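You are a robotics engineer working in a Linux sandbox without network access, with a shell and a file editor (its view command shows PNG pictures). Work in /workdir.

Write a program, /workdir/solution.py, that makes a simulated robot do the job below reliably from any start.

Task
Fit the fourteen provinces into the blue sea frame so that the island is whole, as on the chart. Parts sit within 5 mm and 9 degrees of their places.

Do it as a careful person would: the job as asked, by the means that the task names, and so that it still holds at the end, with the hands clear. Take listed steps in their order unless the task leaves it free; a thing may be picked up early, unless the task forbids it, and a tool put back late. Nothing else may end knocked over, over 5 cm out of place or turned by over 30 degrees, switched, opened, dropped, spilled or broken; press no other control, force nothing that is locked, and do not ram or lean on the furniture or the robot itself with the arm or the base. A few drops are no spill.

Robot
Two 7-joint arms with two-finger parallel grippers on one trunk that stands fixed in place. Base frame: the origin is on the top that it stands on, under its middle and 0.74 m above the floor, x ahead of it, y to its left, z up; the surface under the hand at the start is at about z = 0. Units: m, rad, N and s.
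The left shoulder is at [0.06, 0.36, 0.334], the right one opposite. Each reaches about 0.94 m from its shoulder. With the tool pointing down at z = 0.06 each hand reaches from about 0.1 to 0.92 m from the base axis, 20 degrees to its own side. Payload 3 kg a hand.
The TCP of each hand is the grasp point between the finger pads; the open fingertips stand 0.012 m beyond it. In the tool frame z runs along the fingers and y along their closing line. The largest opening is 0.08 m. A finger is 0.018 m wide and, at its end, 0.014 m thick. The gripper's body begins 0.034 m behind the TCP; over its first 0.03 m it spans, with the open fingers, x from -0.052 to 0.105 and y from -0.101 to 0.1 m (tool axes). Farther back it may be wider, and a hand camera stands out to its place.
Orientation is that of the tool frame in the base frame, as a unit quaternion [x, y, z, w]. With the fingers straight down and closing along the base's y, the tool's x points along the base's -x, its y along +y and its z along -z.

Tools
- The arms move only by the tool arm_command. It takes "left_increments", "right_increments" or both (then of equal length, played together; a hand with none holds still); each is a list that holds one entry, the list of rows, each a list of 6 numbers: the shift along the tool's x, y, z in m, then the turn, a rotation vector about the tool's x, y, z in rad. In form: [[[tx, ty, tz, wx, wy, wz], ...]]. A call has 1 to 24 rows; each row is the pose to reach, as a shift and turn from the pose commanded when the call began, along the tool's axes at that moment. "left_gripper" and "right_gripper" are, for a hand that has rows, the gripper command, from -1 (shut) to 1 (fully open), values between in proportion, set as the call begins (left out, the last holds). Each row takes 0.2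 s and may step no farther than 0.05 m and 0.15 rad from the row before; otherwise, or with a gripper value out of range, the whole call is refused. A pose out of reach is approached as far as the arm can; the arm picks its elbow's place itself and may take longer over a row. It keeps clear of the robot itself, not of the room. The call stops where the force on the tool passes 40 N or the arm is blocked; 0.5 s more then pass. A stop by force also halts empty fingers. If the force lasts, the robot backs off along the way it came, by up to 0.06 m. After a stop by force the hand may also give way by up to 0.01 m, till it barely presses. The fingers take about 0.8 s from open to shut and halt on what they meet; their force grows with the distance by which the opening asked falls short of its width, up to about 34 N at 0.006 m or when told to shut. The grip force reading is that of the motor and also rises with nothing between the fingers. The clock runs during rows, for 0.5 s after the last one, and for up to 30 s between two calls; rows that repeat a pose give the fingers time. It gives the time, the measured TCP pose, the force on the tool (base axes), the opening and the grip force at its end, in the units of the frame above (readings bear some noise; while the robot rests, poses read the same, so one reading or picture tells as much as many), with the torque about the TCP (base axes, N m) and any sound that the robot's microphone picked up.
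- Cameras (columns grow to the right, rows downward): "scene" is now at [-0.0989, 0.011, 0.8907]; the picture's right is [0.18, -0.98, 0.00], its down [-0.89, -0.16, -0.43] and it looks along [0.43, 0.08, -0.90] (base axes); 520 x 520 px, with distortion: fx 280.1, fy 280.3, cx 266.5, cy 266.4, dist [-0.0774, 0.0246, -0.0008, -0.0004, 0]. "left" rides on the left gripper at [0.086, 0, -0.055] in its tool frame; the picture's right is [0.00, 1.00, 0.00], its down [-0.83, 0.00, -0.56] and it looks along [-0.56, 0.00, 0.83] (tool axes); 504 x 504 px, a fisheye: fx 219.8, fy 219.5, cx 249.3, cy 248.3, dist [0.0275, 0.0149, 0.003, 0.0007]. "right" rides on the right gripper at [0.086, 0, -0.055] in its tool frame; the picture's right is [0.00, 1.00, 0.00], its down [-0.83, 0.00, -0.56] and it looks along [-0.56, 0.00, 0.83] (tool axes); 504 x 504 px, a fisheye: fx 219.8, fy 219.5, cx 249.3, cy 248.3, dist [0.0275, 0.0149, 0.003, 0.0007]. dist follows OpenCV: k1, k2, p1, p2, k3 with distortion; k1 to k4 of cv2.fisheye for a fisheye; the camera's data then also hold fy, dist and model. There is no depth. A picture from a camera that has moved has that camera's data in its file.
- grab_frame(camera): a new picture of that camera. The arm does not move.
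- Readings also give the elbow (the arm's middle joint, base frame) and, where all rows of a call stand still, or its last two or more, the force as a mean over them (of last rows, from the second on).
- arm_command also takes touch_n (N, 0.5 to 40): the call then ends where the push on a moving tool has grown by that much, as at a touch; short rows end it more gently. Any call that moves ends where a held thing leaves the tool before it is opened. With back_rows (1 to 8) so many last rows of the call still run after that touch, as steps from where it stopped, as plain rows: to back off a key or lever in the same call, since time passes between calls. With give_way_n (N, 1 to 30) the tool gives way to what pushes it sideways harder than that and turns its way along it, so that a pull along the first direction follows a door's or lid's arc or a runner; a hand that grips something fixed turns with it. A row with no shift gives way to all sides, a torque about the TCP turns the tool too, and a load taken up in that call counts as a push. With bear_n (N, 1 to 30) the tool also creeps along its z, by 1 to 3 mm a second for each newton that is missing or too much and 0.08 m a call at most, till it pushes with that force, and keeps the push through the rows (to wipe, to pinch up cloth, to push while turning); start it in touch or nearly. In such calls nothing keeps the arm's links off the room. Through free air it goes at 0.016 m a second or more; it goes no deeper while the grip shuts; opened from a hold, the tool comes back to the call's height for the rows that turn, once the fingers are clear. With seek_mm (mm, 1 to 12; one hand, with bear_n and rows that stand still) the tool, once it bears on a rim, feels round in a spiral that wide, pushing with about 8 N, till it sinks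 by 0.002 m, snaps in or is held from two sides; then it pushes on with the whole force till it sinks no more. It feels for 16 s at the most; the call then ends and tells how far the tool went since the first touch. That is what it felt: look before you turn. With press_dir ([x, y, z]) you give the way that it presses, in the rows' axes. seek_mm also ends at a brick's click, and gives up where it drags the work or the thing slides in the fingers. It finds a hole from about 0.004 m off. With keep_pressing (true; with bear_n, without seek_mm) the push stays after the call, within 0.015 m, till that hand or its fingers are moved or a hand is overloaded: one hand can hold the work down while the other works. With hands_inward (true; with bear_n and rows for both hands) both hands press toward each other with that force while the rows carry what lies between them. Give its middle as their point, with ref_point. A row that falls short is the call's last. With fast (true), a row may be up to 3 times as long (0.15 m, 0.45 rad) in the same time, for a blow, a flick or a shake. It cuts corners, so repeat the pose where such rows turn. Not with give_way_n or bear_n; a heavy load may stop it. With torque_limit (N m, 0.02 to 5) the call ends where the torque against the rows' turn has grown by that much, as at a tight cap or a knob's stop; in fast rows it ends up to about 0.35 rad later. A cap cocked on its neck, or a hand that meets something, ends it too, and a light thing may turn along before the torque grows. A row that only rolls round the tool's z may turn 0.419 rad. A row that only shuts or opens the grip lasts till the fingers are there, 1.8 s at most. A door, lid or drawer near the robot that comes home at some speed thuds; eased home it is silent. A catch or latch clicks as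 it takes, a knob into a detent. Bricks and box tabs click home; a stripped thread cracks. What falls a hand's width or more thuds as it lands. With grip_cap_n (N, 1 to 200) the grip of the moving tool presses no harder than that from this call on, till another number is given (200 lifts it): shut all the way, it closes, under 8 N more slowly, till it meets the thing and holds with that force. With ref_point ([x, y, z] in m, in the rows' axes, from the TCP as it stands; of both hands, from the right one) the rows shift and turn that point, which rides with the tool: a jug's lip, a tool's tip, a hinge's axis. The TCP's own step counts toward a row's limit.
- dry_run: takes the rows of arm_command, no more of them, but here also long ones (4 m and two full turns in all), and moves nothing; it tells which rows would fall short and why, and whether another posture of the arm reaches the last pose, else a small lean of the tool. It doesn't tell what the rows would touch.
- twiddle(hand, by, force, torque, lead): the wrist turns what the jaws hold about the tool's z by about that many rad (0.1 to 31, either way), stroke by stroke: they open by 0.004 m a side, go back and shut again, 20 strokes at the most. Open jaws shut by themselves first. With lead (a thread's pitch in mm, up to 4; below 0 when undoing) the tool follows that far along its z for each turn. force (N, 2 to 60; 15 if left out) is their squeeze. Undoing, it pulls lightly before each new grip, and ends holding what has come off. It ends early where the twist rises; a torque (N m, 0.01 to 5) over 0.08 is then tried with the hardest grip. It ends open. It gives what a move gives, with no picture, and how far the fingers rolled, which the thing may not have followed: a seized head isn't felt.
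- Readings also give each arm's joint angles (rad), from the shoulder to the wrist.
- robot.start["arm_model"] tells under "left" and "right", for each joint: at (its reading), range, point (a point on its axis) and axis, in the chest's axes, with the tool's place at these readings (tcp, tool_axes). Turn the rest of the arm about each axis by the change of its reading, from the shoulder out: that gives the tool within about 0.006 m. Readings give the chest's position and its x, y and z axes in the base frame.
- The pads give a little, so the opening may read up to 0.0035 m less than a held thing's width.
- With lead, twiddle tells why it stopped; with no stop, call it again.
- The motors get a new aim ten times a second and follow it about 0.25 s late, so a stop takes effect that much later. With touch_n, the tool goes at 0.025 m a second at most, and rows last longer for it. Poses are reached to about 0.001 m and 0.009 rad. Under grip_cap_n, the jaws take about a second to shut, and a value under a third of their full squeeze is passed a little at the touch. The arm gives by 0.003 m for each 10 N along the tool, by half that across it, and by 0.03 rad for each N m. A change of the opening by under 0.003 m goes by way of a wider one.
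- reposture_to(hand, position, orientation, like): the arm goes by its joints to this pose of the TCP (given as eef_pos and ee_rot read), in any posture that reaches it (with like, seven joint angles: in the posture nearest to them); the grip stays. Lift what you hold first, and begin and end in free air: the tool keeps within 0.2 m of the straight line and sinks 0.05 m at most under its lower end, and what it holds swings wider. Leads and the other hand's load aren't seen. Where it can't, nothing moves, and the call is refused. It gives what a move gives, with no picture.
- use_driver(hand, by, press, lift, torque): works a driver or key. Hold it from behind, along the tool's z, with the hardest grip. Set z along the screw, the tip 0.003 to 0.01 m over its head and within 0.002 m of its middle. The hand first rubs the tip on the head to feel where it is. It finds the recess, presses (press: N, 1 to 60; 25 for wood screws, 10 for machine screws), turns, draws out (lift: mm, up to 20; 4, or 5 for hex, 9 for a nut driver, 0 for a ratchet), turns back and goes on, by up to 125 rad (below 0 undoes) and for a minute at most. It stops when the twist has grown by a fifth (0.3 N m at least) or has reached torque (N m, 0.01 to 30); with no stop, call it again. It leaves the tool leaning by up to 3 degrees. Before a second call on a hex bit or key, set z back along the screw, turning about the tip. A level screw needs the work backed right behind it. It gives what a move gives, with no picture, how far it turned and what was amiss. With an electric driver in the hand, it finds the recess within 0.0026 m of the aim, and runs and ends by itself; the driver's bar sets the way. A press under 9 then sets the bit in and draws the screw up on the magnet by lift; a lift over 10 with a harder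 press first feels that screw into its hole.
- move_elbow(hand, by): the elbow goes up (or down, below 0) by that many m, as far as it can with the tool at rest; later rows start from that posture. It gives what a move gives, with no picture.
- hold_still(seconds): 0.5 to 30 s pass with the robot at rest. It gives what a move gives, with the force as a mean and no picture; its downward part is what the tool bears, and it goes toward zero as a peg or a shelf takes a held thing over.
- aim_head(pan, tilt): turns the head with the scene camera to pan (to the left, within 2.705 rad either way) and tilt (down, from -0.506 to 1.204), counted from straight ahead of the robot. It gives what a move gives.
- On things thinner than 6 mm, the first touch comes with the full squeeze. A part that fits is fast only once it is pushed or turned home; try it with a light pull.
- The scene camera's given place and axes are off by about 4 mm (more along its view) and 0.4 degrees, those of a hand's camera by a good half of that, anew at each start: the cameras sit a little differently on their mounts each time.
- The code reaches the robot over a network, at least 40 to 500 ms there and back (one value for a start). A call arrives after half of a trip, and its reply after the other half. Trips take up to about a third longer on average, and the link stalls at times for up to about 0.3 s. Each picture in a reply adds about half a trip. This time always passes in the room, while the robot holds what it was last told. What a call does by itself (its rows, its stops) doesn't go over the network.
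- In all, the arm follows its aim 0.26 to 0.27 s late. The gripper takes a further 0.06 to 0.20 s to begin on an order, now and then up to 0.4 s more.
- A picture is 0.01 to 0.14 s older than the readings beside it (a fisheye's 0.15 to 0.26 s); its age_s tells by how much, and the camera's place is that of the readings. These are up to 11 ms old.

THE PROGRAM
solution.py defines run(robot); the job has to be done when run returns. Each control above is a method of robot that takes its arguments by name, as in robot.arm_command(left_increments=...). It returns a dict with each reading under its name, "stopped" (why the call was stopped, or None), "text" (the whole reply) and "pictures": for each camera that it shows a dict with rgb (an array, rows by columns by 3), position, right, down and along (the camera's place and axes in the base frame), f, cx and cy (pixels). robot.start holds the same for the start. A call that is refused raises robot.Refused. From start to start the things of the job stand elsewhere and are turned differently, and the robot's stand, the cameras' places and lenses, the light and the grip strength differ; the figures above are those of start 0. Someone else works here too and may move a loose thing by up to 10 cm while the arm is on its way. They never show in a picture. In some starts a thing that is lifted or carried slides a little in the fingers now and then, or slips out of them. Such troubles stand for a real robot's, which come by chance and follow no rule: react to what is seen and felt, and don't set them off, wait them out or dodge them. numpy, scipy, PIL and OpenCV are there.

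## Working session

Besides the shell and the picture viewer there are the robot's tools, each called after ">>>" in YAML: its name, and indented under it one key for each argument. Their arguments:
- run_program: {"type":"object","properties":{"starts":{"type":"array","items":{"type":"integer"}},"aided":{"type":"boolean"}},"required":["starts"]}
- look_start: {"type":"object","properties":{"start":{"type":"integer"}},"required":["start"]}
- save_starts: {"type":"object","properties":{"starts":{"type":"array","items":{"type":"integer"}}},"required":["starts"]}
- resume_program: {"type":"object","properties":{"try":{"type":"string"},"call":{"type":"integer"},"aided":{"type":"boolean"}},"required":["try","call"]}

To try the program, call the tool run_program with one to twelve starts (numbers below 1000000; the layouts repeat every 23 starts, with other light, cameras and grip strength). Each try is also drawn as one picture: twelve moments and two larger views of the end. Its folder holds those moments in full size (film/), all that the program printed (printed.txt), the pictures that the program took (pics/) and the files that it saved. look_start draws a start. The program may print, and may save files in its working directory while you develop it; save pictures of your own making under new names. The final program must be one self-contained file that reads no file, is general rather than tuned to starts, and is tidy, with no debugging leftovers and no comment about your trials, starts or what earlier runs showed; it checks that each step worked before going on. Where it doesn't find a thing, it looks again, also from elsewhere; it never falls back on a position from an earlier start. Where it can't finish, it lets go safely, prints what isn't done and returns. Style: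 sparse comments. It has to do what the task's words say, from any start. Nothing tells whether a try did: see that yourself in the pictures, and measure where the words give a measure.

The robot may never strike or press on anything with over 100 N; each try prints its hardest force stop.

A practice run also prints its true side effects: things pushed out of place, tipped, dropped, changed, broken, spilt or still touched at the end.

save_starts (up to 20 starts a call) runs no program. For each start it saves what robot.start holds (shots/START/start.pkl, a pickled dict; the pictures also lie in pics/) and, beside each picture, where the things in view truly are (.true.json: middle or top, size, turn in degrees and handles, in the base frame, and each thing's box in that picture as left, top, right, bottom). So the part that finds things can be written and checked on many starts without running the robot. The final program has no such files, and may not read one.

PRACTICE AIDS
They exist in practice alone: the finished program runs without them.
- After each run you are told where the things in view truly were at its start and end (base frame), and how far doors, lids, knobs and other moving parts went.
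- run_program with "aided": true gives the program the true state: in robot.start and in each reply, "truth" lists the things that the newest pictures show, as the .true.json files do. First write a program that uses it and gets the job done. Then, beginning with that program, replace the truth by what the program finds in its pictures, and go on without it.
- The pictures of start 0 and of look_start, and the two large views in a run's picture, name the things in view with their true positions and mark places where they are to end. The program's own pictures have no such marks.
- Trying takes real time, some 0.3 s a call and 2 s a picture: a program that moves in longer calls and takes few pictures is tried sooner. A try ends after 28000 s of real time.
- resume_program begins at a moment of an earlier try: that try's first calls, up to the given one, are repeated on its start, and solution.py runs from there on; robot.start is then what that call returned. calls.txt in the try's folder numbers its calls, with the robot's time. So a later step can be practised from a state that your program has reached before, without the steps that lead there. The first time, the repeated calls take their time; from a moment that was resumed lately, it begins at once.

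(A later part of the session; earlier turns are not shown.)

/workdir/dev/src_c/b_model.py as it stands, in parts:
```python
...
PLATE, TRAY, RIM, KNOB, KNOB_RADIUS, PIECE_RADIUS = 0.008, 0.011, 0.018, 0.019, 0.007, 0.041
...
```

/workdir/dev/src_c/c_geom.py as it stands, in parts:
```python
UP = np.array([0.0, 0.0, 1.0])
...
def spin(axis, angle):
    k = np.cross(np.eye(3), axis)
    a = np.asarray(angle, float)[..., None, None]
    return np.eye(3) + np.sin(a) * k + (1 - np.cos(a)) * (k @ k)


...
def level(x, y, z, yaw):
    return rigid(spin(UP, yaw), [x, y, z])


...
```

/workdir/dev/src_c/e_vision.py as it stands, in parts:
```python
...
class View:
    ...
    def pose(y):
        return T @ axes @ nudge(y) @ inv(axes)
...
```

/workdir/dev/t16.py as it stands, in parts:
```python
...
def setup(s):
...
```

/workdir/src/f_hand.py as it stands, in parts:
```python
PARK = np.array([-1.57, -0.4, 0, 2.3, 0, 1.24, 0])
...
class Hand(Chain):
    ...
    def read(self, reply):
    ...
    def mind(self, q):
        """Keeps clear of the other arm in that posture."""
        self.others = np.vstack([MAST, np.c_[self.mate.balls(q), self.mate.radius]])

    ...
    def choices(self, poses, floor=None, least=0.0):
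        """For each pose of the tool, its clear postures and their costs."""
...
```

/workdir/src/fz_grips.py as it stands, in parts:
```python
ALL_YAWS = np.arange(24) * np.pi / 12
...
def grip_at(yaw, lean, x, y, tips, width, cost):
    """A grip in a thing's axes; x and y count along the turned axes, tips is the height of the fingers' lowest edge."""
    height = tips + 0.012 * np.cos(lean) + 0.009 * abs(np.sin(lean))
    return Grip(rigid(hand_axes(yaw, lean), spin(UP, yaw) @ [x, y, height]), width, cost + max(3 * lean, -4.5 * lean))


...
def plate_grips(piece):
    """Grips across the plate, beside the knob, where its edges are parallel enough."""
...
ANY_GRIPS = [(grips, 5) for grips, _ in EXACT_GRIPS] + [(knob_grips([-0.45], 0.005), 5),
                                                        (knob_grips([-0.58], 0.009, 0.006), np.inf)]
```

>>> run_program:
  starts: [2,7,12,19]
  aided: true

```text
start 2: the program ran to its end; ended at 1484 s after 850 calls; force stops 0; side effects: none; picture: runs/027_start2/film.png
truly, at the start (base frame, m): blue sea frame middle [0.361, 0.13, 0.009], turned 1.0 degrees; yellow province piece middle [0.344, 0.379, 0.014], turned -166.0 degrees; green province piece middle [0.243, 0.326, 0.014], turned -28.0 degrees; pink province piece middle [0.489, -0.262, 0.014], turned 122.0 degrees; orange province piece middle [0.129, 0.017, 0.014], turned -17.0 degrees; purple province piece middle [0.35, 0.304, 0.014], turned 1.0 degrees; red province piece middle [0.517, 0.377, 0.014], turned 35.0 degrees; teal province piece middle [0.6, 0.501, 0.014], turned 8.0 degrees; yellow province piece middle [0.152, -0.231, 0.014], turned -148.0 degrees; green province piece middle [0.334, -0.176, 0.014], turned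 -89.0 degrees; pink province piece middle [0.381, 0.488, 0.014], turned 56.0 degrees; orange province piece middle [0.255, 0.535, 0.014], turned 63.0 degrees; red province piece middle [0.426, 0.29, 0.014], turned 5.0 degrees; purple province piece middle [0.445, -0.057, 0.014], turned -136.0 degrees; teal province piece middle [0.32, -0.045, 0.014], turned 13.0 degrees; island chart middle [0.649, 0.082, 0.133], turned -91.0 degrees
truly, at the end (base frame, m): blue sea frame middle [0.361, 0.13, 0.009], turned 1.0 degrees; yellow province piece middle [0.314, 0.188, 0.025], turned 0.0 degrees; green province piece middle [0.367, 0.181, 0.025], turned 1.0 degrees; pink province piece middle [0.425, 0.191, 0.025], turned -1.0 degrees; orange province piece middle [0.27, 0.139, 0.025], turned -1.0 degrees; purple province piece middle [0.321, 0.104, 0.025], turned 0.0 degrees; red province piece middle [0.323, 0.147, 0.025], turned 0.0 degrees; teal province piece middle [0.371, 0.123, 0.025], turned 1.0 degrees; yellow province piece middle [0.128, -0.14, 0.011], turned -180.0 degrees; green province piece middle [0.455, 0.151, 0.025], turned 1.0 degrees; pink province piece middle [0.268, 0.085, 0.025], turned 0.0 degrees; orange province piece middle [0.328, 0.069, 0.025], turned 1.0 degrees; red province piece middle [0.377, 0.072, 0.025], turned 1.0 degrees; purple province piece middle [0.418, 0.097, 0.025], turned 1.0 degrees; teal province piece middle [0.463, 0.096, 0.025], turned 1.0 degrees
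The inland yellow province needs another go: the right arm cannot get there: it found no way there; nothing moved.
The inland yellow province needs another go: it is out of reach.
The inland yellow province needs another go: it is out of reach.
The inland yellow province needs another go: it is out of reach.
The inland yellow province needs another go: it is out of reach.
The inland yellow province needs another go: it is out of reach.
The inland yellow province needs another go: it is out of reach.
The inland red province needs another go: it is not where it was.
The southern orange province needs another go: it is not in the fingers as it should be.
The south-west pink province needs another go: it is not where it was.
The inland yellow province needs another go: it is out of reach.
The inland yellow province needs another go: it is out of reach.
The inland yellow province needs another go: it is out of reach.
The inland yellow province needs another go: it is out of reach.
The inland yellow province needs another go: it is out of reach.
The inland yellow province needs another go: it is out of reach.
The inland yellow province needs another go: it is out of reach.
The inland yellow province needs another go: it is out of reach.
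The inland yellow province needs another go: it is out of reach.
The inland yellow province needs another go: it is out of reach.
The inland yellow province needs another go: it is out of reach.
The inland yellow province needs another go: it is out of reach.
The inland yellow province needs another go: it is out of reach.
The inland yellow province needs another go: it is out of reach.
Not done: the inland yellow province is not in its place.

start 7: the program ran to its end; ended at 6794 s after 3753 calls; force stops 8, the hardest at 56 N; side effects: none; picture: runs/027_start7/film.png
truly, at the start (base frame, m): blue sea frame middle [0.337, 0.39, 0.009], turned -90.0 degrees; yellow province piece middle [0.341, 0.68, 0.014], turned -157.0 degrees; green province piece middle [0.145, 0.572, 0.014], turned -61.0 degrees; pink province piece middle [0.623, 0.119, 0.014], turned 81.0 degrees; orange province piece middle [0.174, 0.442, 0.014], turned 49.0 degrees; purple province piece middle [0.476, 0.647, 0.014], turned -9.0 degrees; red province piece middle [0.27, 0.8, 0.014], turned 57.0 degrees; teal province piece middle [0.491, 0.395, 0.014], turned -12.0 degrees; yellow province piece middle [0.287, 0.127, 0.014], turned -119.0 degrees; green province piece middle [0.175, 0.065, 0.014], turned -169.0 degrees; pink province piece middle [0.488, 0.544, 0.014], turned 98.0 degrees; orange province piece middle [0.371, 0.824, 0.014], turned -156.0 degrees; red province piece middle [0.385, 0.592, 0.014], turned -128.0 degrees; purple province piece middle [0.434, 0.154, 0.014], turned 5.0 degrees; teal province piece middle [0.095, 0.233, 0.014], turned 34.0 degrees; lighthouse lantern middle [0.408, -0.136, 0.011], turned 180.0 degrees
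truly, at the end (base frame, m): blue sea frame middle [0.337, 0.39, 0.009], turned -90.0 degrees; yellow province piece middle [0.357, 0.216, 0.012], turned -80.0 degrees; green province piece middle [0.388, 0.384, 0.025], turned -90.0 degrees; pink province piece middle [0.397, 0.326, 0.025], turned -90.0 degrees; orange province piece middle [0.347, 0.481, 0.025], turned -91.0 degrees; purple province piece middle [0.313, 0.431, 0.025], turned -90.0 degrees; red province piece middle [0.354, 0.428, 0.025], turned -91.0 degrees; teal province piece middle [0.332, 0.381, 0.025], turned -90.0 degrees; yellow province piece middle [0.356, 0.353, 0.025], turned -90.0 degrees; green province piece middle [0.359, 0.297, 0.025], turned -90.0 degrees; pink province piece middle [0.294, 0.483, 0.025], turned -92.0 degrees; orange province piece middle [0.278, 0.425, 0.025], turned -90.0 degrees; red province piece middle [0.279, 0.375, 0.025], turned -90.0 degrees; purple province piece middle [0.304, 0.334, 0.025], turned -89.0 degrees; teal province piece middle [-0.004, 0.258, 0.014], turned 65.0 degrees
needs another go: the left arm did not arrive: stopped (left hand): the held thing left the tool; the commanded pose is now the measured one.
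The north-west yellow province needs another go: the fingers met something.
The north-west yellow province needs another go: the fingers met something.
The north-west yellow province needs another go: it is not where it was.
The north-west yellow province needs another go: the fingers met something.
The north-west yellow province needs another go: it is not where it was.
The southern orange province needs another go: it is not where it was.
The southern orange province needs another go: it lies face down out of reach.
The southern orange province needs another go: it is not where it was.
The southern orange province needs another go: it lies face down out of reach.
The southern orange province needs another go: it is not where it was.
The southern orange province needs another go: it lies face down out of reach.
The southern orange province needs another go: it is not where it was.
The western purple province needs another go: the fingers missed it.
The western purple province needs another go: it is not where it was.
The south-east teal province needs another go: it is out of reach.
The south-east teal province needs another go: it is out of reach.
The south-east teal province needs another go: it is out of reach.
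The south-east teal province needs another go: it is out of reach.
The south-east teal province needs another go: it is out of reach.
The south-east teal province needs another go: it is out of reach.
The south-east teal province needs another go: it is out of reach.
The northern green province needs another go: it is not where it was.
The northern green province needs another go: the fingers met something.
The north-west yellow province needs another go: it is not where it was.
The north-west yellow province needs another go: it is not where it was.
The north-west yellow province needs another go: it is not where it was.
The north-west yellow province needs another go: it is not where it was.
The north-west yellow province needs another go: it is not where it was.
The north-west yellow province needs another go: it is not where it was.
The north-west yellow province needs another go: it is not where it was.
The southern orange province needs another go: it lies face down out of reach.
Not done: the south-east teal province is not in its place.
Not done: the north-west yellow province is not in its place.

start 12: the program ran to its end; ended at 2708 s after 1700 calls; force stops 0; side effects: none; picture: runs/027_start12/film.png
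truly, at the start (base frame, m): blue sea frame middle [0.38, 0.279, 0.009], turned 0.0 degrees; yellow province piece middle [0.403, 0.595, 0.014], turned 150.0 degrees; green province piece middle [0.165, 0.25, 0.014], turned 12.0 degrees; pink province piece middle [0.193, 0.079, 0.014], turned 22.0 degrees; orange province piece middle [0.044, 0.132, 0.014], turned 169.0 degrees; purple province piece middle [0.297, 0.664, 0.014], turned -106.0 degrees; red province piece middle [0.282, 0.453, 0.014], turned 113.0 degrees; teal province piece middle [0.436, 0.499, 0.014], turned 66.0 degrees; yellow province piece middle [0.334, -0.032, 0.014], turned 163.0 degrees; green province piece middle [0.18, -0.038, 0.014], turned 133.0 degrees; pink province piece middle [0.572, 0.51, 0.014], turned -13.0 degrees; orange province piece middle [0.173, 0.54, 0.014], turned -110.0 degrees; red province piece middle [0.42, 0.77, 0.014], turned 53.0 degrees; purple province piece middle [0.451, 0.05, 0.014], turned -174.0 degrees; teal province piece middle [0.314, 0.096, 0.014], turned 90.0 degrees; island chart middle [0.644, 0.246, 0.133], turned -88.0 degrees
truly, at the end (base frame, m): blue sea frame middle [0.38, 0.279, 0.009], turned 0.0 degrees; yellow province piece middle [0.334, 0.474, 0.013], turned 83.0 degrees; green province piece middle [0.388, 0.329, 0.025], turned -1.0 degrees; pink province piece middle [0.446, 0.338, 0.025], turned -1.0 degrees; orange province piece middle [0.289, 0.289, 0.025], turned 0.0 degrees; purple province piece middle [0.341, 0.256, 0.025], turned 0.0 degrees; red province piece middle [0.344, 0.296, 0.025], turned 0.0 degrees; teal province piece middle [0.392, 0.273, 0.025], turned -1.0 degrees; yellow province piece middle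 [0.419, 0.297, 0.025], turned -1.0 degrees; green province piece middle [0.475, 0.298, 0.025], turned 0.0 degrees; pink province piece middle [0.288, 0.236, 0.025], turned 0.0 degrees; orange province piece middle [0.345, 0.219, 0.025], turned -1.0 degrees; red province piece middle [0.395, 0.222, 0.025], turned -1.0 degrees; purple province piece middle [0.438, 0.245, 0.025], turned -1.0 degrees; teal province piece middle [0.482, 0.243, 0.025], turned -1.0 degrees
The southern red province needs another go: the fingers met something.
The southern red province needs another go: the fingers met something.
The southern red province needs another go: the fingers met something.
The southern red province needs another go: the fingers met something.
The southern red province needs another go: the fingers met something.
The southern red province needs another go: the fingers met something.
The southern red province needs another go: the fingers met something.
The north-west yellow province needs another go: the fingers missed it.
The north-west yellow province needs another go: the fingers missed it.
The north-west yellow province needs another go: the fingers met something.
The north-west yellow province needs another go: the fingers met something.
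The north-west yellow province needs another go: the fingers met something.
The north-west yellow province needs another go: the fingers met something.
The north-west yellow province needs another go: the fingers met something.
The inland red province needs another go: the left arm has no room.
The southern orange province needs another go: it lies face down out of reach.
The southern orange province needs another go: it lies face down out of reach.
The north-west yellow province needs another go: the fingers missed it.
The north-west yellow province needs another go: the fingers missed it.
The north-west yellow province needs another go: the fingers missed it.
The north-west yellow province needs another go: the fingers missed it.
The north-west yellow province needs another go: the fingers missed it.
The north-west yellow province needs another go: the fingers missed it.
The north-west yellow province needs another go: the fingers missed it.
The north-west yellow province needs another go: the fingers missed it.
The north-west yellow province needs another go: the fingers missed it.
The north-west yellow province needs another go: the fingers missed it.
The north-west yellow province needs another go: the fingers missed it.
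The north-west yellow province needs another go: the fingers missed it.
The north-west yellow province needs another go: the fingers missed it.
The north-west yellow province needs another go: the fingers missed it.
Not done: the north-west yellow province is not in its place.

start 19: the program ran to its end; ended at 2470 s after 1440 calls; force stops 0; side effects: none; picture: runs/027_start19/film.png
truly, at the start (base frame, m): blue sea frame middle [0.336, 0.41, 0.009], turned -169.0 degrees; yellow province piece middle [0.35, 0.64, 0.014], turned -165.0 degrees; green province piece middle [0.246, 0.587, 0.014], turned -74.0 degrees; pink province piece middle [0.503, 0.078, 0.014], turned -17.0 degrees; orange province piece middle [0.194, 0.177, 0.014], turned 92.0 degrees; purple province piece middle [0.494, 0.726, 0.014], turned -138.0 degrees; red province piece middle [0.122, 0.684, 0.014], turned -92.0 degrees; teal province piece middle [0.411, 0.817, 0.014], turned 82.0 degrees; yellow province piece middle [0.401, 0.071, 0.014], turned 128.0 degrees; green province piece middle [0.266, 0.047, 0.014], turned -164.0 degrees; pink province piece middle [0.599, 0.708, 0.014], turned -63.0 degrees; orange province piece middle [0.342, 0.721, 0.014], turned 4.0 degrees; red province piece middle [0.436, 0.63, 0.014], turned 26.0 degrees; purple province piece middle [0.49, 0.205, 0.014], turned 63.0 degrees; teal province piece middle [0.328, 0.208, 0.014], turned 43.0 degrees; island chart middle [0.646, 0.382, 0.133], turned -89.0 degrees
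truly, at the end (base frame, m): blue sea frame middle [0.336, 0.41, 0.009], turned -169.0 degrees; yellow province piece middle [0.391, 0.36, 0.025], turned -171.0 degrees; green province piece middle [0.338, 0.359, 0.025], turned -169.0 degrees; pink province piece middle [0.283, 0.339, 0.025], turned -169.0 degrees; orange province piece middle [0.426, 0.416, 0.025], turned -170.0 degrees; purple province piece middle [0.37, 0.442, 0.025], turned -171.0 degrees; red province piece middle [0.376, 0.4, 0.025], turned -170.0 degrees; teal province piece middle [0.324, 0.413, 0.025], turned -168.0 degrees; yellow province piece middle [0.301, 0.384, 0.025], turned -169.0 degrees; green province piece middle [0.278, 0.054, 0.028], turned -147.0 degrees; pink province piece middle [0.419, 0.47, 0.025], turned -169.0 degrees; orange province piece middle [0.358, 0.475, 0.025], turned -170.0 degrees; red province piece middle [0.309, 0.463, 0.025], turned -168.0 degrees; purple province piece middle [0.273, 0.432, 0.025], turned -170.0 degrees; teal province piece middle [0.229, 0.426, 0.025], turned -170.0 degrees
The inland teal province needs another go: the left arm cannot take it there.
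Not done: the eastern green province is not in its place.
```

```bash
cd /workdir && grep -E 'FLIPPED|overturned|turn over|BLOCKED|set down|STOP|SOUND|stray|== inland yellow|REFUSED' runs/027_start2/notes.txt | cut -c1-210 | head -30; echo; grep -E 'STOP|SOUND|FLIPPED' -B2 runs/027_start7/notes.txt | cut -c1-250 | head -90
```

```text
  136 FLIPPED inland red [0.44  0.38  0.097] 0.07
  170 FLIPPED inland yellow [ 0.26  -0.1    0.103] 0.07
  220 FLIPPED eastern purple [ 0.2   -0.16   0.101] 0.07
  266 FLIPPED southern orange [ 0.26  -0.24   0.102] 0.07
  489   stray inland yellow [ 0.25  -0.009  0.035] tilt 11 score 0.26 share 0.00
  494   stray inland yellow [ 0.19  -0.037  0.035] tilt 11 score 0.26 share 0.00
  500   stray inland yellow [0.385 0.217 0.035] tilt 11 score 0.26 share 0.00
  507   stray inland yellow [0.291 0.19  0.035] tilt 11 score 0.26 share 0.00
  635   stray inland yellow [0.59  0.588 0.027] tilt 11 score 0.26 share 0.00
  640   stray inland yellow [0.532 0.553 0.035] tilt 11 score 0.25 share 0.00
  646   stray inland yellow [0.342 0.376 0.005] tilt 14 score 0.57 share 0.35
  665   stray inland yellow [ 0.346  0.378 -0.003] tilt 12 score 0.57 share 0.46
  684   stray inland yellow [0.342 0.374 0.003] tilt 24 score 0.57 share 0.30
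  690   stray inland yellow [0.348 0.376 0.02 ] tilt 21 score 0.56 share 0.36
  698   stray inland yellow [ 0.241 -0.397  0.014] tilt 22 score 0.23 share 0.26
  707   stray inland yellow [ 0.246 -0.4    0.014] tilt 24 score 0.19 share 0.28
  714   stray inland yellow [0.34  0.375 0.006] tilt 23 score 0.56 share 0.28
  736   stray inland yellow [0.345 0.376 0.021] tilt 29 score 0.60 share 0.33
  745   stray inland yellow [0.188 0.087 0.035] tilt 11 score 0.26 share 0.00
  753   stray inland yellow [0.13  0.015 0.039] tilt 27 score 0.23 share 0.20
  770   stray inland yellow [0.341 0.387 0.026] tilt 29 score 0.61 share 0.33
  777   stray inland yellow [0.344 0.381 0.015] tilt 34 score 0.53 share 0.33
  791   overturned? inland yellow [ 0.26  -0.1    0.008] [ 0.14  -0.134  0.018] heading 85 slope 47 score 0.38 2
  800   overturned? inland yellow (0.35, np.float64(-0.04078004416190195), 0) [0.276 0.07  0.018] heading -135 slope 47 score 0.41 2
  812   overturned? inland yellow (0.15, np.float64(-0.04078004416190195), 0) [0.249 0.072 0.018] heading -145 slope 47 score 0.30 2
  834   overturned? inland yellow (0.35, np.float64(-0.2146100924878), 0) [ 0.233 -0.249  0.018] heading -25 slope 47 score 0.24 2
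  859   overturned? inland yellow (0.15, np.float64(-0.2146100924878), 0) [ 0.128 -0.141  0.018] heading 120 slope 50 score 0.65 2
  879   overturned? inland yellow [ 0.128 -0.141  0.018] [ 0.129 -0.143  0.018] heading 120 slope 50 score 0.66 2
  879 == turn over inland yellow right [ 0.24 -0.1 ] 4.00 lean -0.43 width 0.059 [ 1.779 -0.177 -0.436  3.014 -0.577  0.724 -3.355] [ 1.439  0.267 -0.391  2.464 -0.036  1.119 -0.18 ]
  912 REFUSED right [ 0.247 -0.088  0.091] [ 1.454 -0.166 -0.077  3.023 -0.485  0.691 -3.421] [ 1.439  0.267 -0.391  2.464 -0.036  1.119 -0.18 ] [-0.003  0.101] it found no way there; nothing moved

  120   locate 0.73 0.99 [-1.14 0.44 0.00 | 0.00 0.00 -3.16] [0.367 0.825 0.008]
  125   grip [-0.41 0.27 -0.01 | -0.09 -0.03 0.01] [-0.46 0.27 -0.09 | -0.09 -0.03 0.01] 0.0126 of 0.0140
  144 FLIPPED southern orange [0.22  0.18  0.099] 0.07
--
  188   locate 0.72 0.99 [-0.07 1.07 0.00 | 0.00 0.00 -1.12] [0.473 0.649 0.008]
  194   grip [-0.28 0.79 -0.21 | 0.12 -0.09 -0.30] [-0.25 0.77 -0.35 | 0.13 0.07 -0.31] 0.0116 of 0.0140
  209 FLIPPED western purple [0.24  0.6   0.098] 0.07
  220   locate 0.83 1.00 [-1.98 -2.10 0.00 | 0.00 0.00 -0.84] [0.339 0.679 0.008]
  225   grip [-0.06 -0.38 -0.36 | -0.13 0.19 -0.01] [0.47 -0.39 -0.47 | -0.09 0.06 -0.07] 0.0123 of 0.0140
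  240 FLIPPED north-west yellow [0.18  0.26  0.103] 0.07
  250   locate 0.79 1.00 [-1.24 0.09 0.00 | 0.00 0.00 -0.33] [0.387 0.591 0.008]
  255   grip [-0.09 -0.52 0.03 | 0.18 -0.10 0.09] [-0.18 -0.38 -0.15 | 0.04 -0.03 0.13] 0.0119 of 0.0140
  270 FLIPPED southern red [0.34  0.6   0.099] 0.07
--
  677 == northern green left direct 2.95 lean 0.30 [ 0.81   0.857 -1.373  2.954  1.207  0.873 -1.315] [ 1.297  0.738 -1.127  2.624  1.037  0.852 -0.789]
  682   locate 0.54 0.78 [-0.22 -0.07 0.00 | 0.00 0.00 -0.11] [0.148 0.577 0.008]
  684 STOP left [0.149 0.58  0.055] 0.0273 stopped in row 1 (left hand): the force on the tool passed its limit at 51 N (the readings are from after the stop); the commanded pose is now the measured one
--
  694 == northern green left direct 3.81 lean -0.25 [ 1.041  1.259 -1.279  3.004  1.563  1.134  1.261] [ 1.474  0.891 -1.169  2.66   1.199  0.831  1.818]
  700   locate 0.61 0.74 [0.08 -0.19 0.00 | 0.00 0.00 -0.13] [0.148 0.577 0.008]
  702 STOP left [0.144 0.58  0.061] 0.0272 stopped (left hand): the force on the tool passed its limit at 43 N (the readings are from after the stop); the commanded pose is now the measured one
--
  715 == northern green left direct 4.38 lean -0.25 [ 0.759  1.544 -1.355  3.012  1.802  1.766 -3.06 ] [ 1.613  1.504 -1.298  2.779  1.954  1.612 -2.5  ]
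  722   locate 0.73 0.94 [-0.19 0.31 0.00 | 0.00 0.00 -0.19] [0.147 0.577 0.008]
  724 STOP left [0.144 0.579 0.059] 0.0272 stopped (left hand): the force on the tool passed its limit at 42 N (the readings are from after the stop); the commanded pose is now the measured one
--
  725 == northern green left direct 4.10 lean 0.48 [ 0.932  0.912 -1.26   2.953  1.053  0.769 -1.523] [ 0.853  0.421 -0.737  2.604  0.118  0.686 -0.544]
  732   locate 0.63 0.90 [0.28 -0.31 0.00 | 0.00 0.00 0.21] [0.147 0.577 0.008]
  734 STOP left [0.149 0.58  0.058] 0.027 stopped in row 1 (left hand): the force on the tool passed its limit at 56 N (the readings are from after the stop); the commanded pose is now the measured one
--
 3442 OTHER left [-0.772 -0.012 -0.239  2.988  2.173  0.173  0.469] [-1.281 -0.012  0.272  2.991  2.162  0.18   0.489] [0.006 0.005]
 3443   locate 0.70 0.94 [0.17 0.36 0.00 | 0.00 0.00 -0.01] [0.148 0.577 0.008]
 3445 STOP left [0.147 0.577 0.056] 0.0277 stopped (left hand): the force on the tool passed its limit at 40 N (the readings are from after the stop); the commanded pose is now the measured one
--
 3446 == northern green left direct 5.05 lean -0.25 [-0.9    0.005 -0.065  2.98   2.113  0.13  -2.568] [ 0.333  0.325 -0.209  2.612  2.429  0.049 -2.287]
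 3456   locate 0.55 0.66 [0.00 -1.24 0.86 | -0.01 -0.46 -0.00] [0.147 0.577 0.009]
 3458 STOP left [0.148 0.577 0.055] 0.0275 stopped (left hand): the force on the tool passed its limit at 48 N (the readings are from after the stop); the commanded pose is now the measured one
--
 3459 == northern green left [0.28 0.18] 4.80 lean 0.64 [-1.629  0.014  0.112  2.99   1.184  0.747  0.208] [0.381 0.37  0.184 2.578 0.156 0.881 0.15 ]
 3480   locate 0.45 0.79 [-0.03 1.47 -0.86 | 0.01 0.46 -0.28] [0.148 0.577 0.008]
 3482 STOP left [0.141 0.58  0.063] 0.0279 stopped (left hand): the force on the tool passed its limit at 47 N (the readings are from after the stop); the commanded pose is now the measured one
--
 3708 == turn over north-west yellow left [0.28 0.18] 1.63 lean -0.43 width 0.058 [ 0.371  0.096  0.192  2.673 -0.463  0.772 -3.486] [ 0.681  0.158  0.095  2.593 -0.181  1.066 -0.086]
 3737   grip [-0.27 0.11 -0.05 | -0.21 -0.14 0.03] [0.49 -0.58 -3.19 | 0.45 0.04 -0.28] 0.0543 of 0.0579
 3738 STOP left [0.368 0.203 0.056] 0.0002 stopped (left hand): the held thing left the tool; the commanded pose is now the measured one
--
 4888   overturned? western purple [0.138 0.164 0.018] [0.138 0.164 0.018] heading 30 slope 50 score 0.62 2
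 4888 == turn over western purple right [0.4  0.14] 3.56 lean 0.30 width 0.055 [ 0.593  0.526  0.823  2.286 -1.232  0.626 -1.274] [ 0.941  0.611  0.093  1.818 -0.354  0.941 -0.642]
 4900 STOP right [0.135 0.167 0.032] 0.0306 stopped in row 1 (right hand): the force on the tool passed its limit at 40 N (the readings are from after the stop); the commanded pose is now the measured one
```

```bash
cd /workdir && grep -E 'south-east teal' -A3 runs/027_start7/notes.txt | cut -c1-200 | head -40; echo ....; grep -E 'north-west yellow' -A3 runs/027_start12/notes.txt | grep -v -E 'seat |stray|survey|^--|seen' | cut -c1-170 | sed -n '1,45p'
```

```text
   19   seen south-east teal [0.102 0.234] 34 0.56
   37 survey (0.36, 0.52) [0.273 0.472 0.4  ]
   37   seen south-west pink [0.489 0.543] 98 0.60
   37   seen western purple [0.473 0.648] -8 0.45
--
   37   seen south-east teal [0.092 0.228] 34 0.59
   37   seen inland teal [0.491 0.388] -12 0.66
   57 calibrated left 4 [ 0.226 -0.586  6.326 -1.045 -0.187  7.983] [0.337 0.391] -90.31196081351072 1.0
   98 calibrated right 4 [ 2.467 -1.055 -4.142  2.706 -1.73  -0.387] [0.338 0.391] -90.04646836141538 1.0
--
  270 == drag south-east teal right [0.12 0.2 ] 5.98 lean -0.43 width 0.014 [ 1.718  0.54  -0.218  2.119  1.207  0.486 -1.97 ]
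  288   locate 0.20 0.23 [-5.60 -24.47 25.65 | -7.33 26.55 -5.22] [0.101 0.204 0.034]
  288   seen south-east teal [0.008 0.233] 42 0.45
  288 BLOCKED it is not where it was
  291 == drag south-east teal right [0.008 0.193] 10.42 lean -0.43 width 0.040 [ 0.455  1.064  1.014  2.148 -1.701  0.455  0.611]
  306   locate 0.72 1.00 [0.73 0.27 0.00 | 0.00 0.00 0.42] [0.008 0.233 0.008]
  311   grip [0.25 -0.66 0.01 | -0.09 -0.15 0.04] [-1.00 0.28 -3.27 | -0.14 -0.24 0.05] 0.0000 of 0.0397
  311 BLOCKED the fingers missed it
  315 == drag south-east teal right [0.008 0.193] 13.17 lean -0.43 width 0.040 [ 0.47   1.046  0.997  2.145 -1.682  0.433  0.599]
  320   locate 0.43 0.97 [6.10 19.26 0.00 | 0.00 0.00 20.75] [-0.001  0.252  0.008]
  320 BLOCKED the right arm has no room
  322 == drag south-east teal right [-0.001  0.212] 11.50 lean -0.43 width 0.031 [ 0.423  1.185  1.108  2.123 -1.83   0.63   0.801]
  327   locate 0.73 0.98 [0.04 -0.30 0.00 | 0.00 0.00 0.01] [-0.     0.252  0.008]
  332   grip [0.28 -0.36 -0.23 | -0.11 -0.13 -0.03] [-1.72 -0.27 -5.03 | -0.19 -0.24 -0.10] 0.0001 of 0.0308
  332 BLOCKED the fingers missed it
  336 == drag south-east teal right [-0.     0.212] 14.41 lean -0.43 width 0.031 [ 0.422  1.185  1.108  2.123 -1.83   0.629  0.8  ]
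  341   locate 0.68 0.83 [5.73 6.86 0.00 | 0.00 0.00 1.39] [-0.004  0.26   0.008]
  341 REFUSED right [0.011 0.238 0.056] [ 0.44   1.152  1.086  2.121 -1.812  0.593  0.808] [ 0.461  1.164  1.084  2.092 -1.788  0.595  0.763] [ 0.001 -0.01 ] it found no way there; nothing moved
  341 BLOCKED the right arm cannot get there: it found no way there; nothing moved
--
 1920   seen south-east teal [-0.003  0.26 ] 64 0.46
 1920   stray western purple [0.236 0.203 0.035] tilt 11 score 0.25 share 0.00
 1930   stray western purple [0.183 0.065 0.035] tilt 13 score 0.25 share 0.05
 1948   stray western purple [0.297 0.337 0.028] tilt 1 score 0.45 share 0.27
....
  126 FLIPPED north-west yellow [0.36  0.46  0.099] 0.07
  139   locate 0.82 0.98 [1.12 2.43 0.00 | 0.00 0.00 0.72] [ 0.182 -0.037  0.008]
  141 flip BLOCKED the fingers met something
  152   locate 0.70 0.93 [0.76 -3.87 0.00 | 0.00 0.00 -0.40] [0.169 0.537 0.008]
 1164   overturned? north-west yellow [0.36  0.46  0.008] [0.341 0.352 0.018] heading 90 slope 48 score 0.42 2
 1178   overturned? north-west yellow (0.35, np.float64(0.5432485817390691), 0) [0.306 0.506 0.017] heading -95 slope 51 score 0.59 2
 1187   overturned? north-west yellow [0.306 0.506 0.017] [0.308 0.504 0.017] heading -95 slope 51 score 0.56 2
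 1187 == turn over north-west yellow left [0.24 0.12] 1.53 lean 0.64 width 0.061 [-1.445  0.128  0.666  2.719  0.458  0.929  0.332] [0.035 0.222 0.701 2.609 0.179 1.007 0
 1198   grip [0.40 -0.49 -0.35 | -0.02 0.04 0.09] [0.40 -0.60 -0.21 | -0.10 -0.03 0.06] 0.0452 of 0.0606
 1198 BLOCKED the fingers missed it
 1207   overturned? north-west yellow [0.308 0.504 0.017] [0.314 0.506 0.017] heading -110 slope 51 score 0.57 2
 1207 == turn over north-west yellow left [0.24 0.12] 3.18 lean -0.43 width 0.060 [ 1.557  0.874 -1.202  2.96   1.938  0.379 -0.259] [ 1.838  0.347 -0.966  2.53   0.469  
 1229   grip [-0.51 -0.07 0.11 | -0.17 0.01 -0.08] [-0.53 -0.05 -0.44 | -0.20 -0.32 0.02] 0.0460 of 0.0603
 1229 BLOCKED the fingers missed it
 1242   overturned? north-west yellow [0.314 0.506 0.017] [0.317 0.507 0.017] heading -125 slope 51 score 0.61 2
 1242 == turn over north-west yellow left [0.24 0.12] 1.46 lean -0.43 width 0.061 [-0.624  0.037  0.031  2.755  0.221  0.786 -2.965] [ 0.708  0.059  0.197  2.724  0.024  
 1256 BLOCKED the fingers met something
 1267   overturned? north-west yellow [0.317 0.507 0.017] [0.317 0.507 0.017] heading -125 slope 51 score 0.61 2
 1267 == turn over north-west yellow left [0.38 0.  ] 2.58 lean 0.00 width 0.061 [ 1.38   0.518 -1.563  2.925  1.217  0.556 -0.383] [ 1.85   0.498 -0.923  2.396  0.781  0
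 1284 BLOCKED the fingers met something
 1293   overturned? north-west yellow [0.317 0.507 0.017] [0.317 0.507 0.017] heading -125 slope 51 score 0.61 2
 1293 == turn over north-west yellow left [0.38 0.12] 3.41 lean 0.30 width 0.060 [ 1.075  0.268 -1.133  2.846  2.077  0.002  2.003] [ 0.897  0.191 -0.227  2.531 -0.007  0
 1303 BLOCKED the fingers met something
 1316   overturned? north-west yellow [0.317 0.507 0.017] [0.317 0.507 0.017] heading -125 slope 51 score 0.63 2
 1316 == turn over north-west yellow left [0.24 0.12] 4.38 lean 0.64 width 0.061 [-0.93   0.183  0.281  2.587  0.18   1.056  0.181] [ 0.616  0.209  0.271  2.545 -0.01   1
 1326 BLOCKED the fingers met something
 1334   overturned? north-west yellow [0.317 0.507 0.017] [0.317 0.507 0.017] heading -125 slope 51 score 0.62 2
 1334 == turn over north-west yellow left [0.24 0.12] 4.32 lean -0.43 width 0.061 [-0.624  0.037  0.031  2.755  0.221  0.786 -2.965] [ 0.708  0.059  0.197  2.724  0.024  
 1345 BLOCKED the fingers met something
 1346 == inland red left direct 3.64 lean 0.30 [ 1.393  0.255 -1.585  2.981  0.63   0.561 -0.385] [ 1.672  0.503 -0.94   2.893  0.888  0.233 -1.721]
 1359   locate 0.68 0.84 [0.36 -0.18 0.00 | 0.00 0.00 0.41] [0.28  0.453 0.008]
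 2305   overturned? north-west yellow [0.317 0.507 0.017] [0.317 0.507 0.017] heading -120 slope 51 score 0.57 2
 2305 == turn over north-west yellow left [0.38 0.12] 6.26 lean -0.43 width 0.060 [ 1.646  1.068 -1.216  2.99   2.057  0.598 -0.434] [ 1.581  0.661 -0.928  2.162  0.423  
 2330   grip [0.20 -0.46 -0.23 | 0.20 0.00 -0.02] [-0.14 -0.50 -0.62 | 0.20 0.00 -0.02] 0.0461 of 0.0603
 2330 BLOCKED the fingers missed it
 2344   overturned? north-west yellow [0.317 0.507 0.017] [0.322 0.507 0.017] heading -135 slope 51 score 0.60 2
 2344 == turn over north-west yellow left [0.24 0.12] 7.55 lean 0.64 width 0.060 [-0.794 -0.079  0.308  2.961 -2.739  0.451 -0.12 ] [ 0.106  0.086  0.811  2.708 -0.131  0
 2362   grip [-0.13 0.45 0.13 | 0.04 0.02 -0.20] [0.62 0.52 0.23 | 0.04 0.02 -0.20] 0.0458 of 0.0603
 2362 BLOCKED the fingers missed it
 2376   overturned? north-west yellow [0.322 0.507 0.017] [0.325 0.513 0.017] heading -155 slope 51 score 0.52 2
 2376 == turn over north-west yellow left [0.38 0.12] 9.49 lean -0.43 width 0.060 [ 1.436  0.716 -1.438  2.97   2.234  0.584 -1.599] [ 1.733  0.581 -0.915  2.287  0.107  
 2396   grip [-0.32 -0.15 0.13 | -0.10 -0.05 -0.11] [-0.07 -0.53 -0.77 | -0.19 -0.18 -0.09] 0.0459 of 0.0603
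 2396 BLOCKED the fingers missed it
 2410   overturned? north-west yellow [0.325 0.513 0.017] [0.326 0.512 0.017] heading -170 slope 51 score 0.55 2
 2410 == turn over north-west yellow left [0.24 0.12] 9.14 lean 0.64 width 0.061 [-0.612 -0.062  0.069  2.948  2.596  0.471  0.211] [ 0.896  0.011 -0.099  2.788  0.443  0
```

```bash
cd /workdir && grep -H -A4 '== drag' runs/*/notes.txt | grep -E 'drag|grip|BLOCKED' | sed 's#runs/##; s#/notes.txt##' | cut -c1-175 | grep -A2 -E 'width 0.0[2-9]' | head -40; grep -c '== drag' runs/*/notes.txt | grep -v ':0' | sed 's#runs/##; s#/notes.txt##' | tr '\n' ' '
```

```text
016_start18:  489 == drag southern orange left [0.215 0.439] 12.82 lean -0.43 width 0.047 [-0.212  0.429  0.159  2.711  2.718 -0.479  0.133]
016_start18-  501 BLOCKED it is not where it was
016_start18:  523 == drag southern orange left [0.219 0.432] 10.11 lean -0.43 width 0.014 [-0.899  0.385 -0.051  2.743 -2.755 -0.47  -0.028]
--
016_start7:  144 == drag south-east teal right [-0.021  0.177] 10.89 lean -0.43 width 0.043 [ 0.473  1.017  0.984  2.189 -1.659  0.392  0.522]
016_start7-  157   grip [-0.27 -0.42 -0.07 | -0.04 0.24 -0.13] [-0.09 -0.26 -0.27 | 0.21 0.13 0.08] 0.0405 of 0.0428
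016_start7:  686 == drag western orange left [0.183 0.478] 5.33 lean 0.64 width 0.014 [ 0.18  -0.004 -0.66   3.013 -0.134  0.832 -0.023]
--
027_start7:  291 == drag south-east teal right [0.008 0.193] 10.42 lean -0.43 width 0.040 [ 0.455  1.064  1.014  2.148 -1.701  0.455  0.611]
027_start7-  311   grip [0.25 -0.66 0.01 | -0.09 -0.15 0.04] [-1.00 0.28 -3.27 | -0.14 -0.24 0.05] 0.0000 of 0.0397
027_start7-  311 BLOCKED the fingers missed it
027_start7:  315 == drag south-east teal right [0.008 0.193] 13.17 lean -0.43 width 0.040 [ 0.47   1.046  0.997  2.145 -1.682  0.433  0.599]
027_start7-  320 BLOCKED the right arm has no room
027_start7:  322 == drag south-east teal right [-0.001  0.212] 11.50 lean -0.43 width 0.031 [ 0.423  1.185  1.108  2.123 -1.83   0.63   0.801]
027_start7-  332   grip [0.28 -0.36 -0.23 | -0.11 -0.13 -0.03] [-1.72 -0.27 -5.03 | -0.19 -0.24 -0.10] 0.0001 of 0.0308
027_start7-  332 BLOCKED the fingers missed it
027_start7:  336 == drag south-east teal right [-0.     0.212] 14.41 lean -0.43 width 0.031 [ 0.422  1.185  1.108  2.123 -1.83   0.629  0.8  ]
027_start7-  341 BLOCKED the right arm cannot get there: it found no way there; nothing moved
027_start7-  343 BLOCKED it is out of reach
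016_start1:1 016_start13:1 016_start15:2 016_start18:4 016_start7:4 018_start29:2 018_start34:1 018_start40:1 018_start45:1 019_start34:2 027_start7:5 
```

```bash
cd /workdir && cat > dev/t49.py <<'EOF'
# where did pieces get to when they were not where last seen (natural runs)
import glob,re
for f in sorted(glob.glob('runs/0[12]*/notes.txt')):
    if int(f[5:8])>=24: continue
    L=open(f).read().split('\n')
    for i,l in enumerate(L):
        if 'not where it was' in l:
            ctx=[x for x in L[max(0,i-8):i+6] if '==' in x or 'seen' in x or 'locate' in x]
            print(f[5:-10], ' || '.join(re.sub(r'\s+',' ',x)[:75] for x in ctx[-5:]))
EOF
python3 dev/t49.py | cut -c1-420 | head -40
```

```text
016_start1  550 == north-west yellow left direct 3.11 lean 0.30 [ 1.01 0.377 -1.393 2. ||  562 locate 0.06 0.00 [-10.68 -7.28 14.46 | -22.27 13.01 5.63] [0.262 0.551 ||  562 seen north-west yellow [0.19 0.561] -175 0.84 ||  565 == north-west yellow left direct 3.53 lean 0.30 [ 0.872 0.626 -1.418 2 ||  570 locate 0.83 1.00 [0.10 0.18 0.00 | 0.00 0.00 -0.06] [0.19 0.561 0.008]
016_start15  227 == north-east pink left direct 3.22 lean -0.25 [ 0.968 0.926 0.359 1.4 ||  234 locate 0.04 0.00 [-2.92 -10.62 32.85 | -0.50 -25.79 5.63] [ 0.272 -0.3 ||  234 seen north-east pink [ 0.249 -0.274] 178 0.83 ||  236 == north-east pink left direct 0.95 lean 0.00 [ 1.12 0.726 0.174 1.749 ||  238 locate 0.86 0.98 [0.31 -0.10 0.00 | 0.00 0.00 -0.13] [ 0.249 -0.274 0.
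016_start18  501 locate 0.31 0.76 [2.28 1.34 1.58 | -1.40 -0.31 -0.56] [0.181 0.422 0.0 ||  523 seen southern orange [0.18 0.422] 30 0.42 ||  523 == drag southern orange left [0.219 0.432] 10.11 lean -0.43 width 0.01 ||  547 locate 0.68 0.94 [-2.29 0.97 0.00 | 0.00 0.00 0.59] [0.178 0.422 0.008 ||  558 locate 0.66 0.97 [0.34 1.59 0.00 | 0.00 0.00 0.22] [0.219 0.434 0.008]
016_start4  152 == south-east teal left direct 5.56 lean 0.30 [ 0.212 0.356 -0.366 2.3 ||  168 locate 0.14 0.12 [11.55 6.74 29.27 | 10.05 -24.87 -8.10] [0.48 0.438 0 ||  168 seen south-east teal [0.506 0.401] -159 0.58 ||  170 == south-east teal left direct 6.17 lean -0.25 [ 0.225 0.315 -0.261 2. ||  175 locate 0.77 1.00 [-0.49 -0.04 0.00 | 0.00 0.00 0.12] [0.506 0.401 0.00
016_start7  122 seen south-east teal [0.005 0.237] 33 0.45 ||  124 == drag south-east teal right [-0.001 0.213] 8.84 lean -0.55 width 0.0 ||  133 locate 0.74 1.00 [0.53 0.86 0.00 | 0.00 0.00 0.17] [0.005 0.238 0.008] ||  144 locate 0.73 1.00 [0.29 -0.55 0.00 | 0.00 0.00 0.08] [-0.001 0.212 0.00 ||  144 == drag south-east teal right [-0.021 0.177] 10.89 lean -0.43 width 0.
016_start9  401 == north-west yellow right direct 1.94 lean 0.00 [ 1.185 0.867 -0. 1.4 ||  432 locate 0.03 0.00 [9.30 -9.67 35.87 | 14.13 -21.58 -5.63] [0.327 0.317  ||  432 seen north-west yellow [0.267 0.375] 130 0.66 ||  434 == north-west yellow right direct 3.87 lean 0.30 [ 0.761 1.339 0.934 0 ||  447 locate 0.88 1.00 [-0.26 0.08 0.00 | 0.00 0.00 0.05] [0.267 0.375 0.008
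017_start14  376 == inland yellow left direct 1.00 lean 0.00 [ 1.109 0.786 -0. 1.622 0. ||  380 locate 0.06 0.06 [-11.28 -9.96 33.82 | -1.12 -26.71 -4.13] [ 0.354 -0. ||  390 == inland yellow left direct 1.35 lean 0.00 [ 1.143 1.003 0.038 1.214  ||  395 locate 0.83 0.88 [1.28 -1.71 -2.27 | 1.13 1.19 0.00] [ 0.353 -0.342 0.
018_start33  240 == north-east pink right direct 1.86 lean 0.00 [-0.033 0.28 0. 2.578 - ||  256 locate 0.10 0.12 [12.89 2.75 34.04 | -24.39 -11.13 -2.02] [ 0.488 -0.3 ||  262 seen north-east pink [ 0.514 -0.319] 165 0.84 ||  262 == north-east pink right direct 1.52 lean 0.00 [ 0.09 0.305 0. 2.53 -0 ||  266 locate 0.87 1.00 [-0.11 -0.06 0.00 | 0.00 0.00 0.05] [ 0.514 -0.319 0.
018_start43  454 == southern orange right direct 2.36 lean 0.00 [ 0.756 1.166 0.776 1.2 ||  460 locate 0.06 0.14 [18.82 37.04 34.37 | 19.91 -14.76 -5.27] [0.329 0.374 ||  460 seen southern orange [0.348 0.315] -39 0.59 ||  461 == southern orange right direct 1.46 lean 0.00 [ 1.167 0.922 -0. 1.365 ||  467 locate 0.77 0.97 [-0.55 0.97 0.00 | 0.00 0.00 0.02] [0.349 0.316 0.008
019_start43  294 == inland yellow left direct 2.22 lean 0.00 [ 1.148 1.137 -0. 0.962 0. ||  317 locate 0.04 0.00 [-7.53 -4.03 33.76 | 1.94 25.71 0.00] [ 0.388 -0.349  ||  317 seen inland yellow [ 0.375 -0.281] 178 0.81 ||  319 == inland yellow left direct 1.45 lean 0.00 [ 1.114 0.86 -0. 1.482 0.  ||  322 locate 0.84 0.92 [0.24 -0.16 0.00 | 0.00 0.00 -0.01] [ 0.375 -0.281 0.
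019_start5  110 == eastern purple left direct 1.14 lean 0.00 [ 0.944 0.843 0. 1.512 -0 ||  114 locate 0.03 0.00 [-18.04 0.86 31.94 | 12.85 22.36 -5.63] [ 0.467 -0.19 ||  114 seen eastern purple [ 0.374 -0.212] -60 0.86 ||  116 == eastern purple left direct 0.82 lean 0.00 [ 1.069 0.694 0. 1.794 -0 ||  119 locate 0.78 0.99 [0.00 -0.33 0.00 | 0.00 0.00 -0.01] [ 0.374 -0.212 0.
```

```bash
cd /workdir && cat > dev/t50.py <<'EOF'
exec(open('/workdir/dev/t31.py').read().rsplit('if __name__',1)[0])
def plate_presses(piece,leans=(-0.45,-0.55,0.5,0.8)):
    presses=[]
    for yaw,lean in product(ALL_YAWS,leans):
        turned_=piece.points@spin(UP,yaw)
        x,y,_=turned_[np.argmax(turned_[:,0]*np.sign(lean))]
        edge=abs(x)-0.005
        if edge-0.018*np.cos(lean)>KNOB_RADIUS+0.001:
            presses.append(grip_at(yaw,lean,np.sign(lean)*(edge-0.009*np.cos(lean)+0.012*abs(np.sin(lean))),y,0,0,2))
    return presses
job=setup(7); job.frame=level(.337,.39,RIM,-np.pi/2)
for h in job.hands: h.calibrated=True; h.mind(PARK)
job.room.knobs=np.zeros((0,3)); job.room.frame=job.frame
rng=np.random.default_rng(0); foot=job.hands[0].foot
def ok(p,grips,least=0.0): return bool(grips) and any(len(q) for h in job.hands for q,_ in h.choices([p.pose@g.pose for g in grips],least=least))
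knob=[g for gs,_ in ANY_GRIPS for g in gs]
for r in map(float,sys.argv[1:]):
  row=[]
  for ang in range(-150,151,30):
    n=np.zeros(3,int)
    for k in range(4):
        p=job.pieces[rng.integers(14)]; p.pose=level(*(foot+r*spin(UP,np.radians(ang))[:,0])[:2],PLATE,rng.uniform(-3.14,3.14))
        a=ok(p,knob); n+=[a,a or ok(p,plate_grips(p)),a or ok(p,plate_presses(p))]
    row.append('%d:%d%d%d'%(ang,*n))
  print(r,' '.join(row),flush=True)
EOF
time (python3 dev/t50.py 0.11 0.13 0.15 0.17 & python3 dev/t50.py 0.12 0.14 0.16 0.18; wait)
```

```text
0.12 -150:000 -120:033 -90:444 -60:444 -30:444 0:004 30:344 60:444 90:444 120:014 150:000
0.11 -150:000 -120:002 -90:023 -60:024 -30:001 0:002 30:013 60:444 90:444 120:004 150:000
0.14 -150:000 -120:444 -90:444 -60:444 -30:444 0:444 30:444 60:444 90:444 120:444 150:000
0.13 -150:000 -120:444 -90:444 -60:444 -30:444 0:444 30:444 60:444 90:444 120:444 150:000
0.16 -150:004 -120:444 -90:444 -60:444 -30:444 0:444 30:444 60:444 90:444 120:444 150:012
0.15 -150:000 -120:444 -90:444 -60:444 -30:444 0:444 30:444 60:444 90:444 120:444 150:000
0.18 -150:444 -120:444 -90:444 -60:444 -30:444 0:444 30:444 60:444 90:444 120:444 150:444
0.17 -150:024 -120:444 -90:444 -60:444 -30:444 0:444 30:444 60:444 90:444 120:444 150:044
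real	0m40.479s
user	1m7.117s
sys	0m7.220s
```

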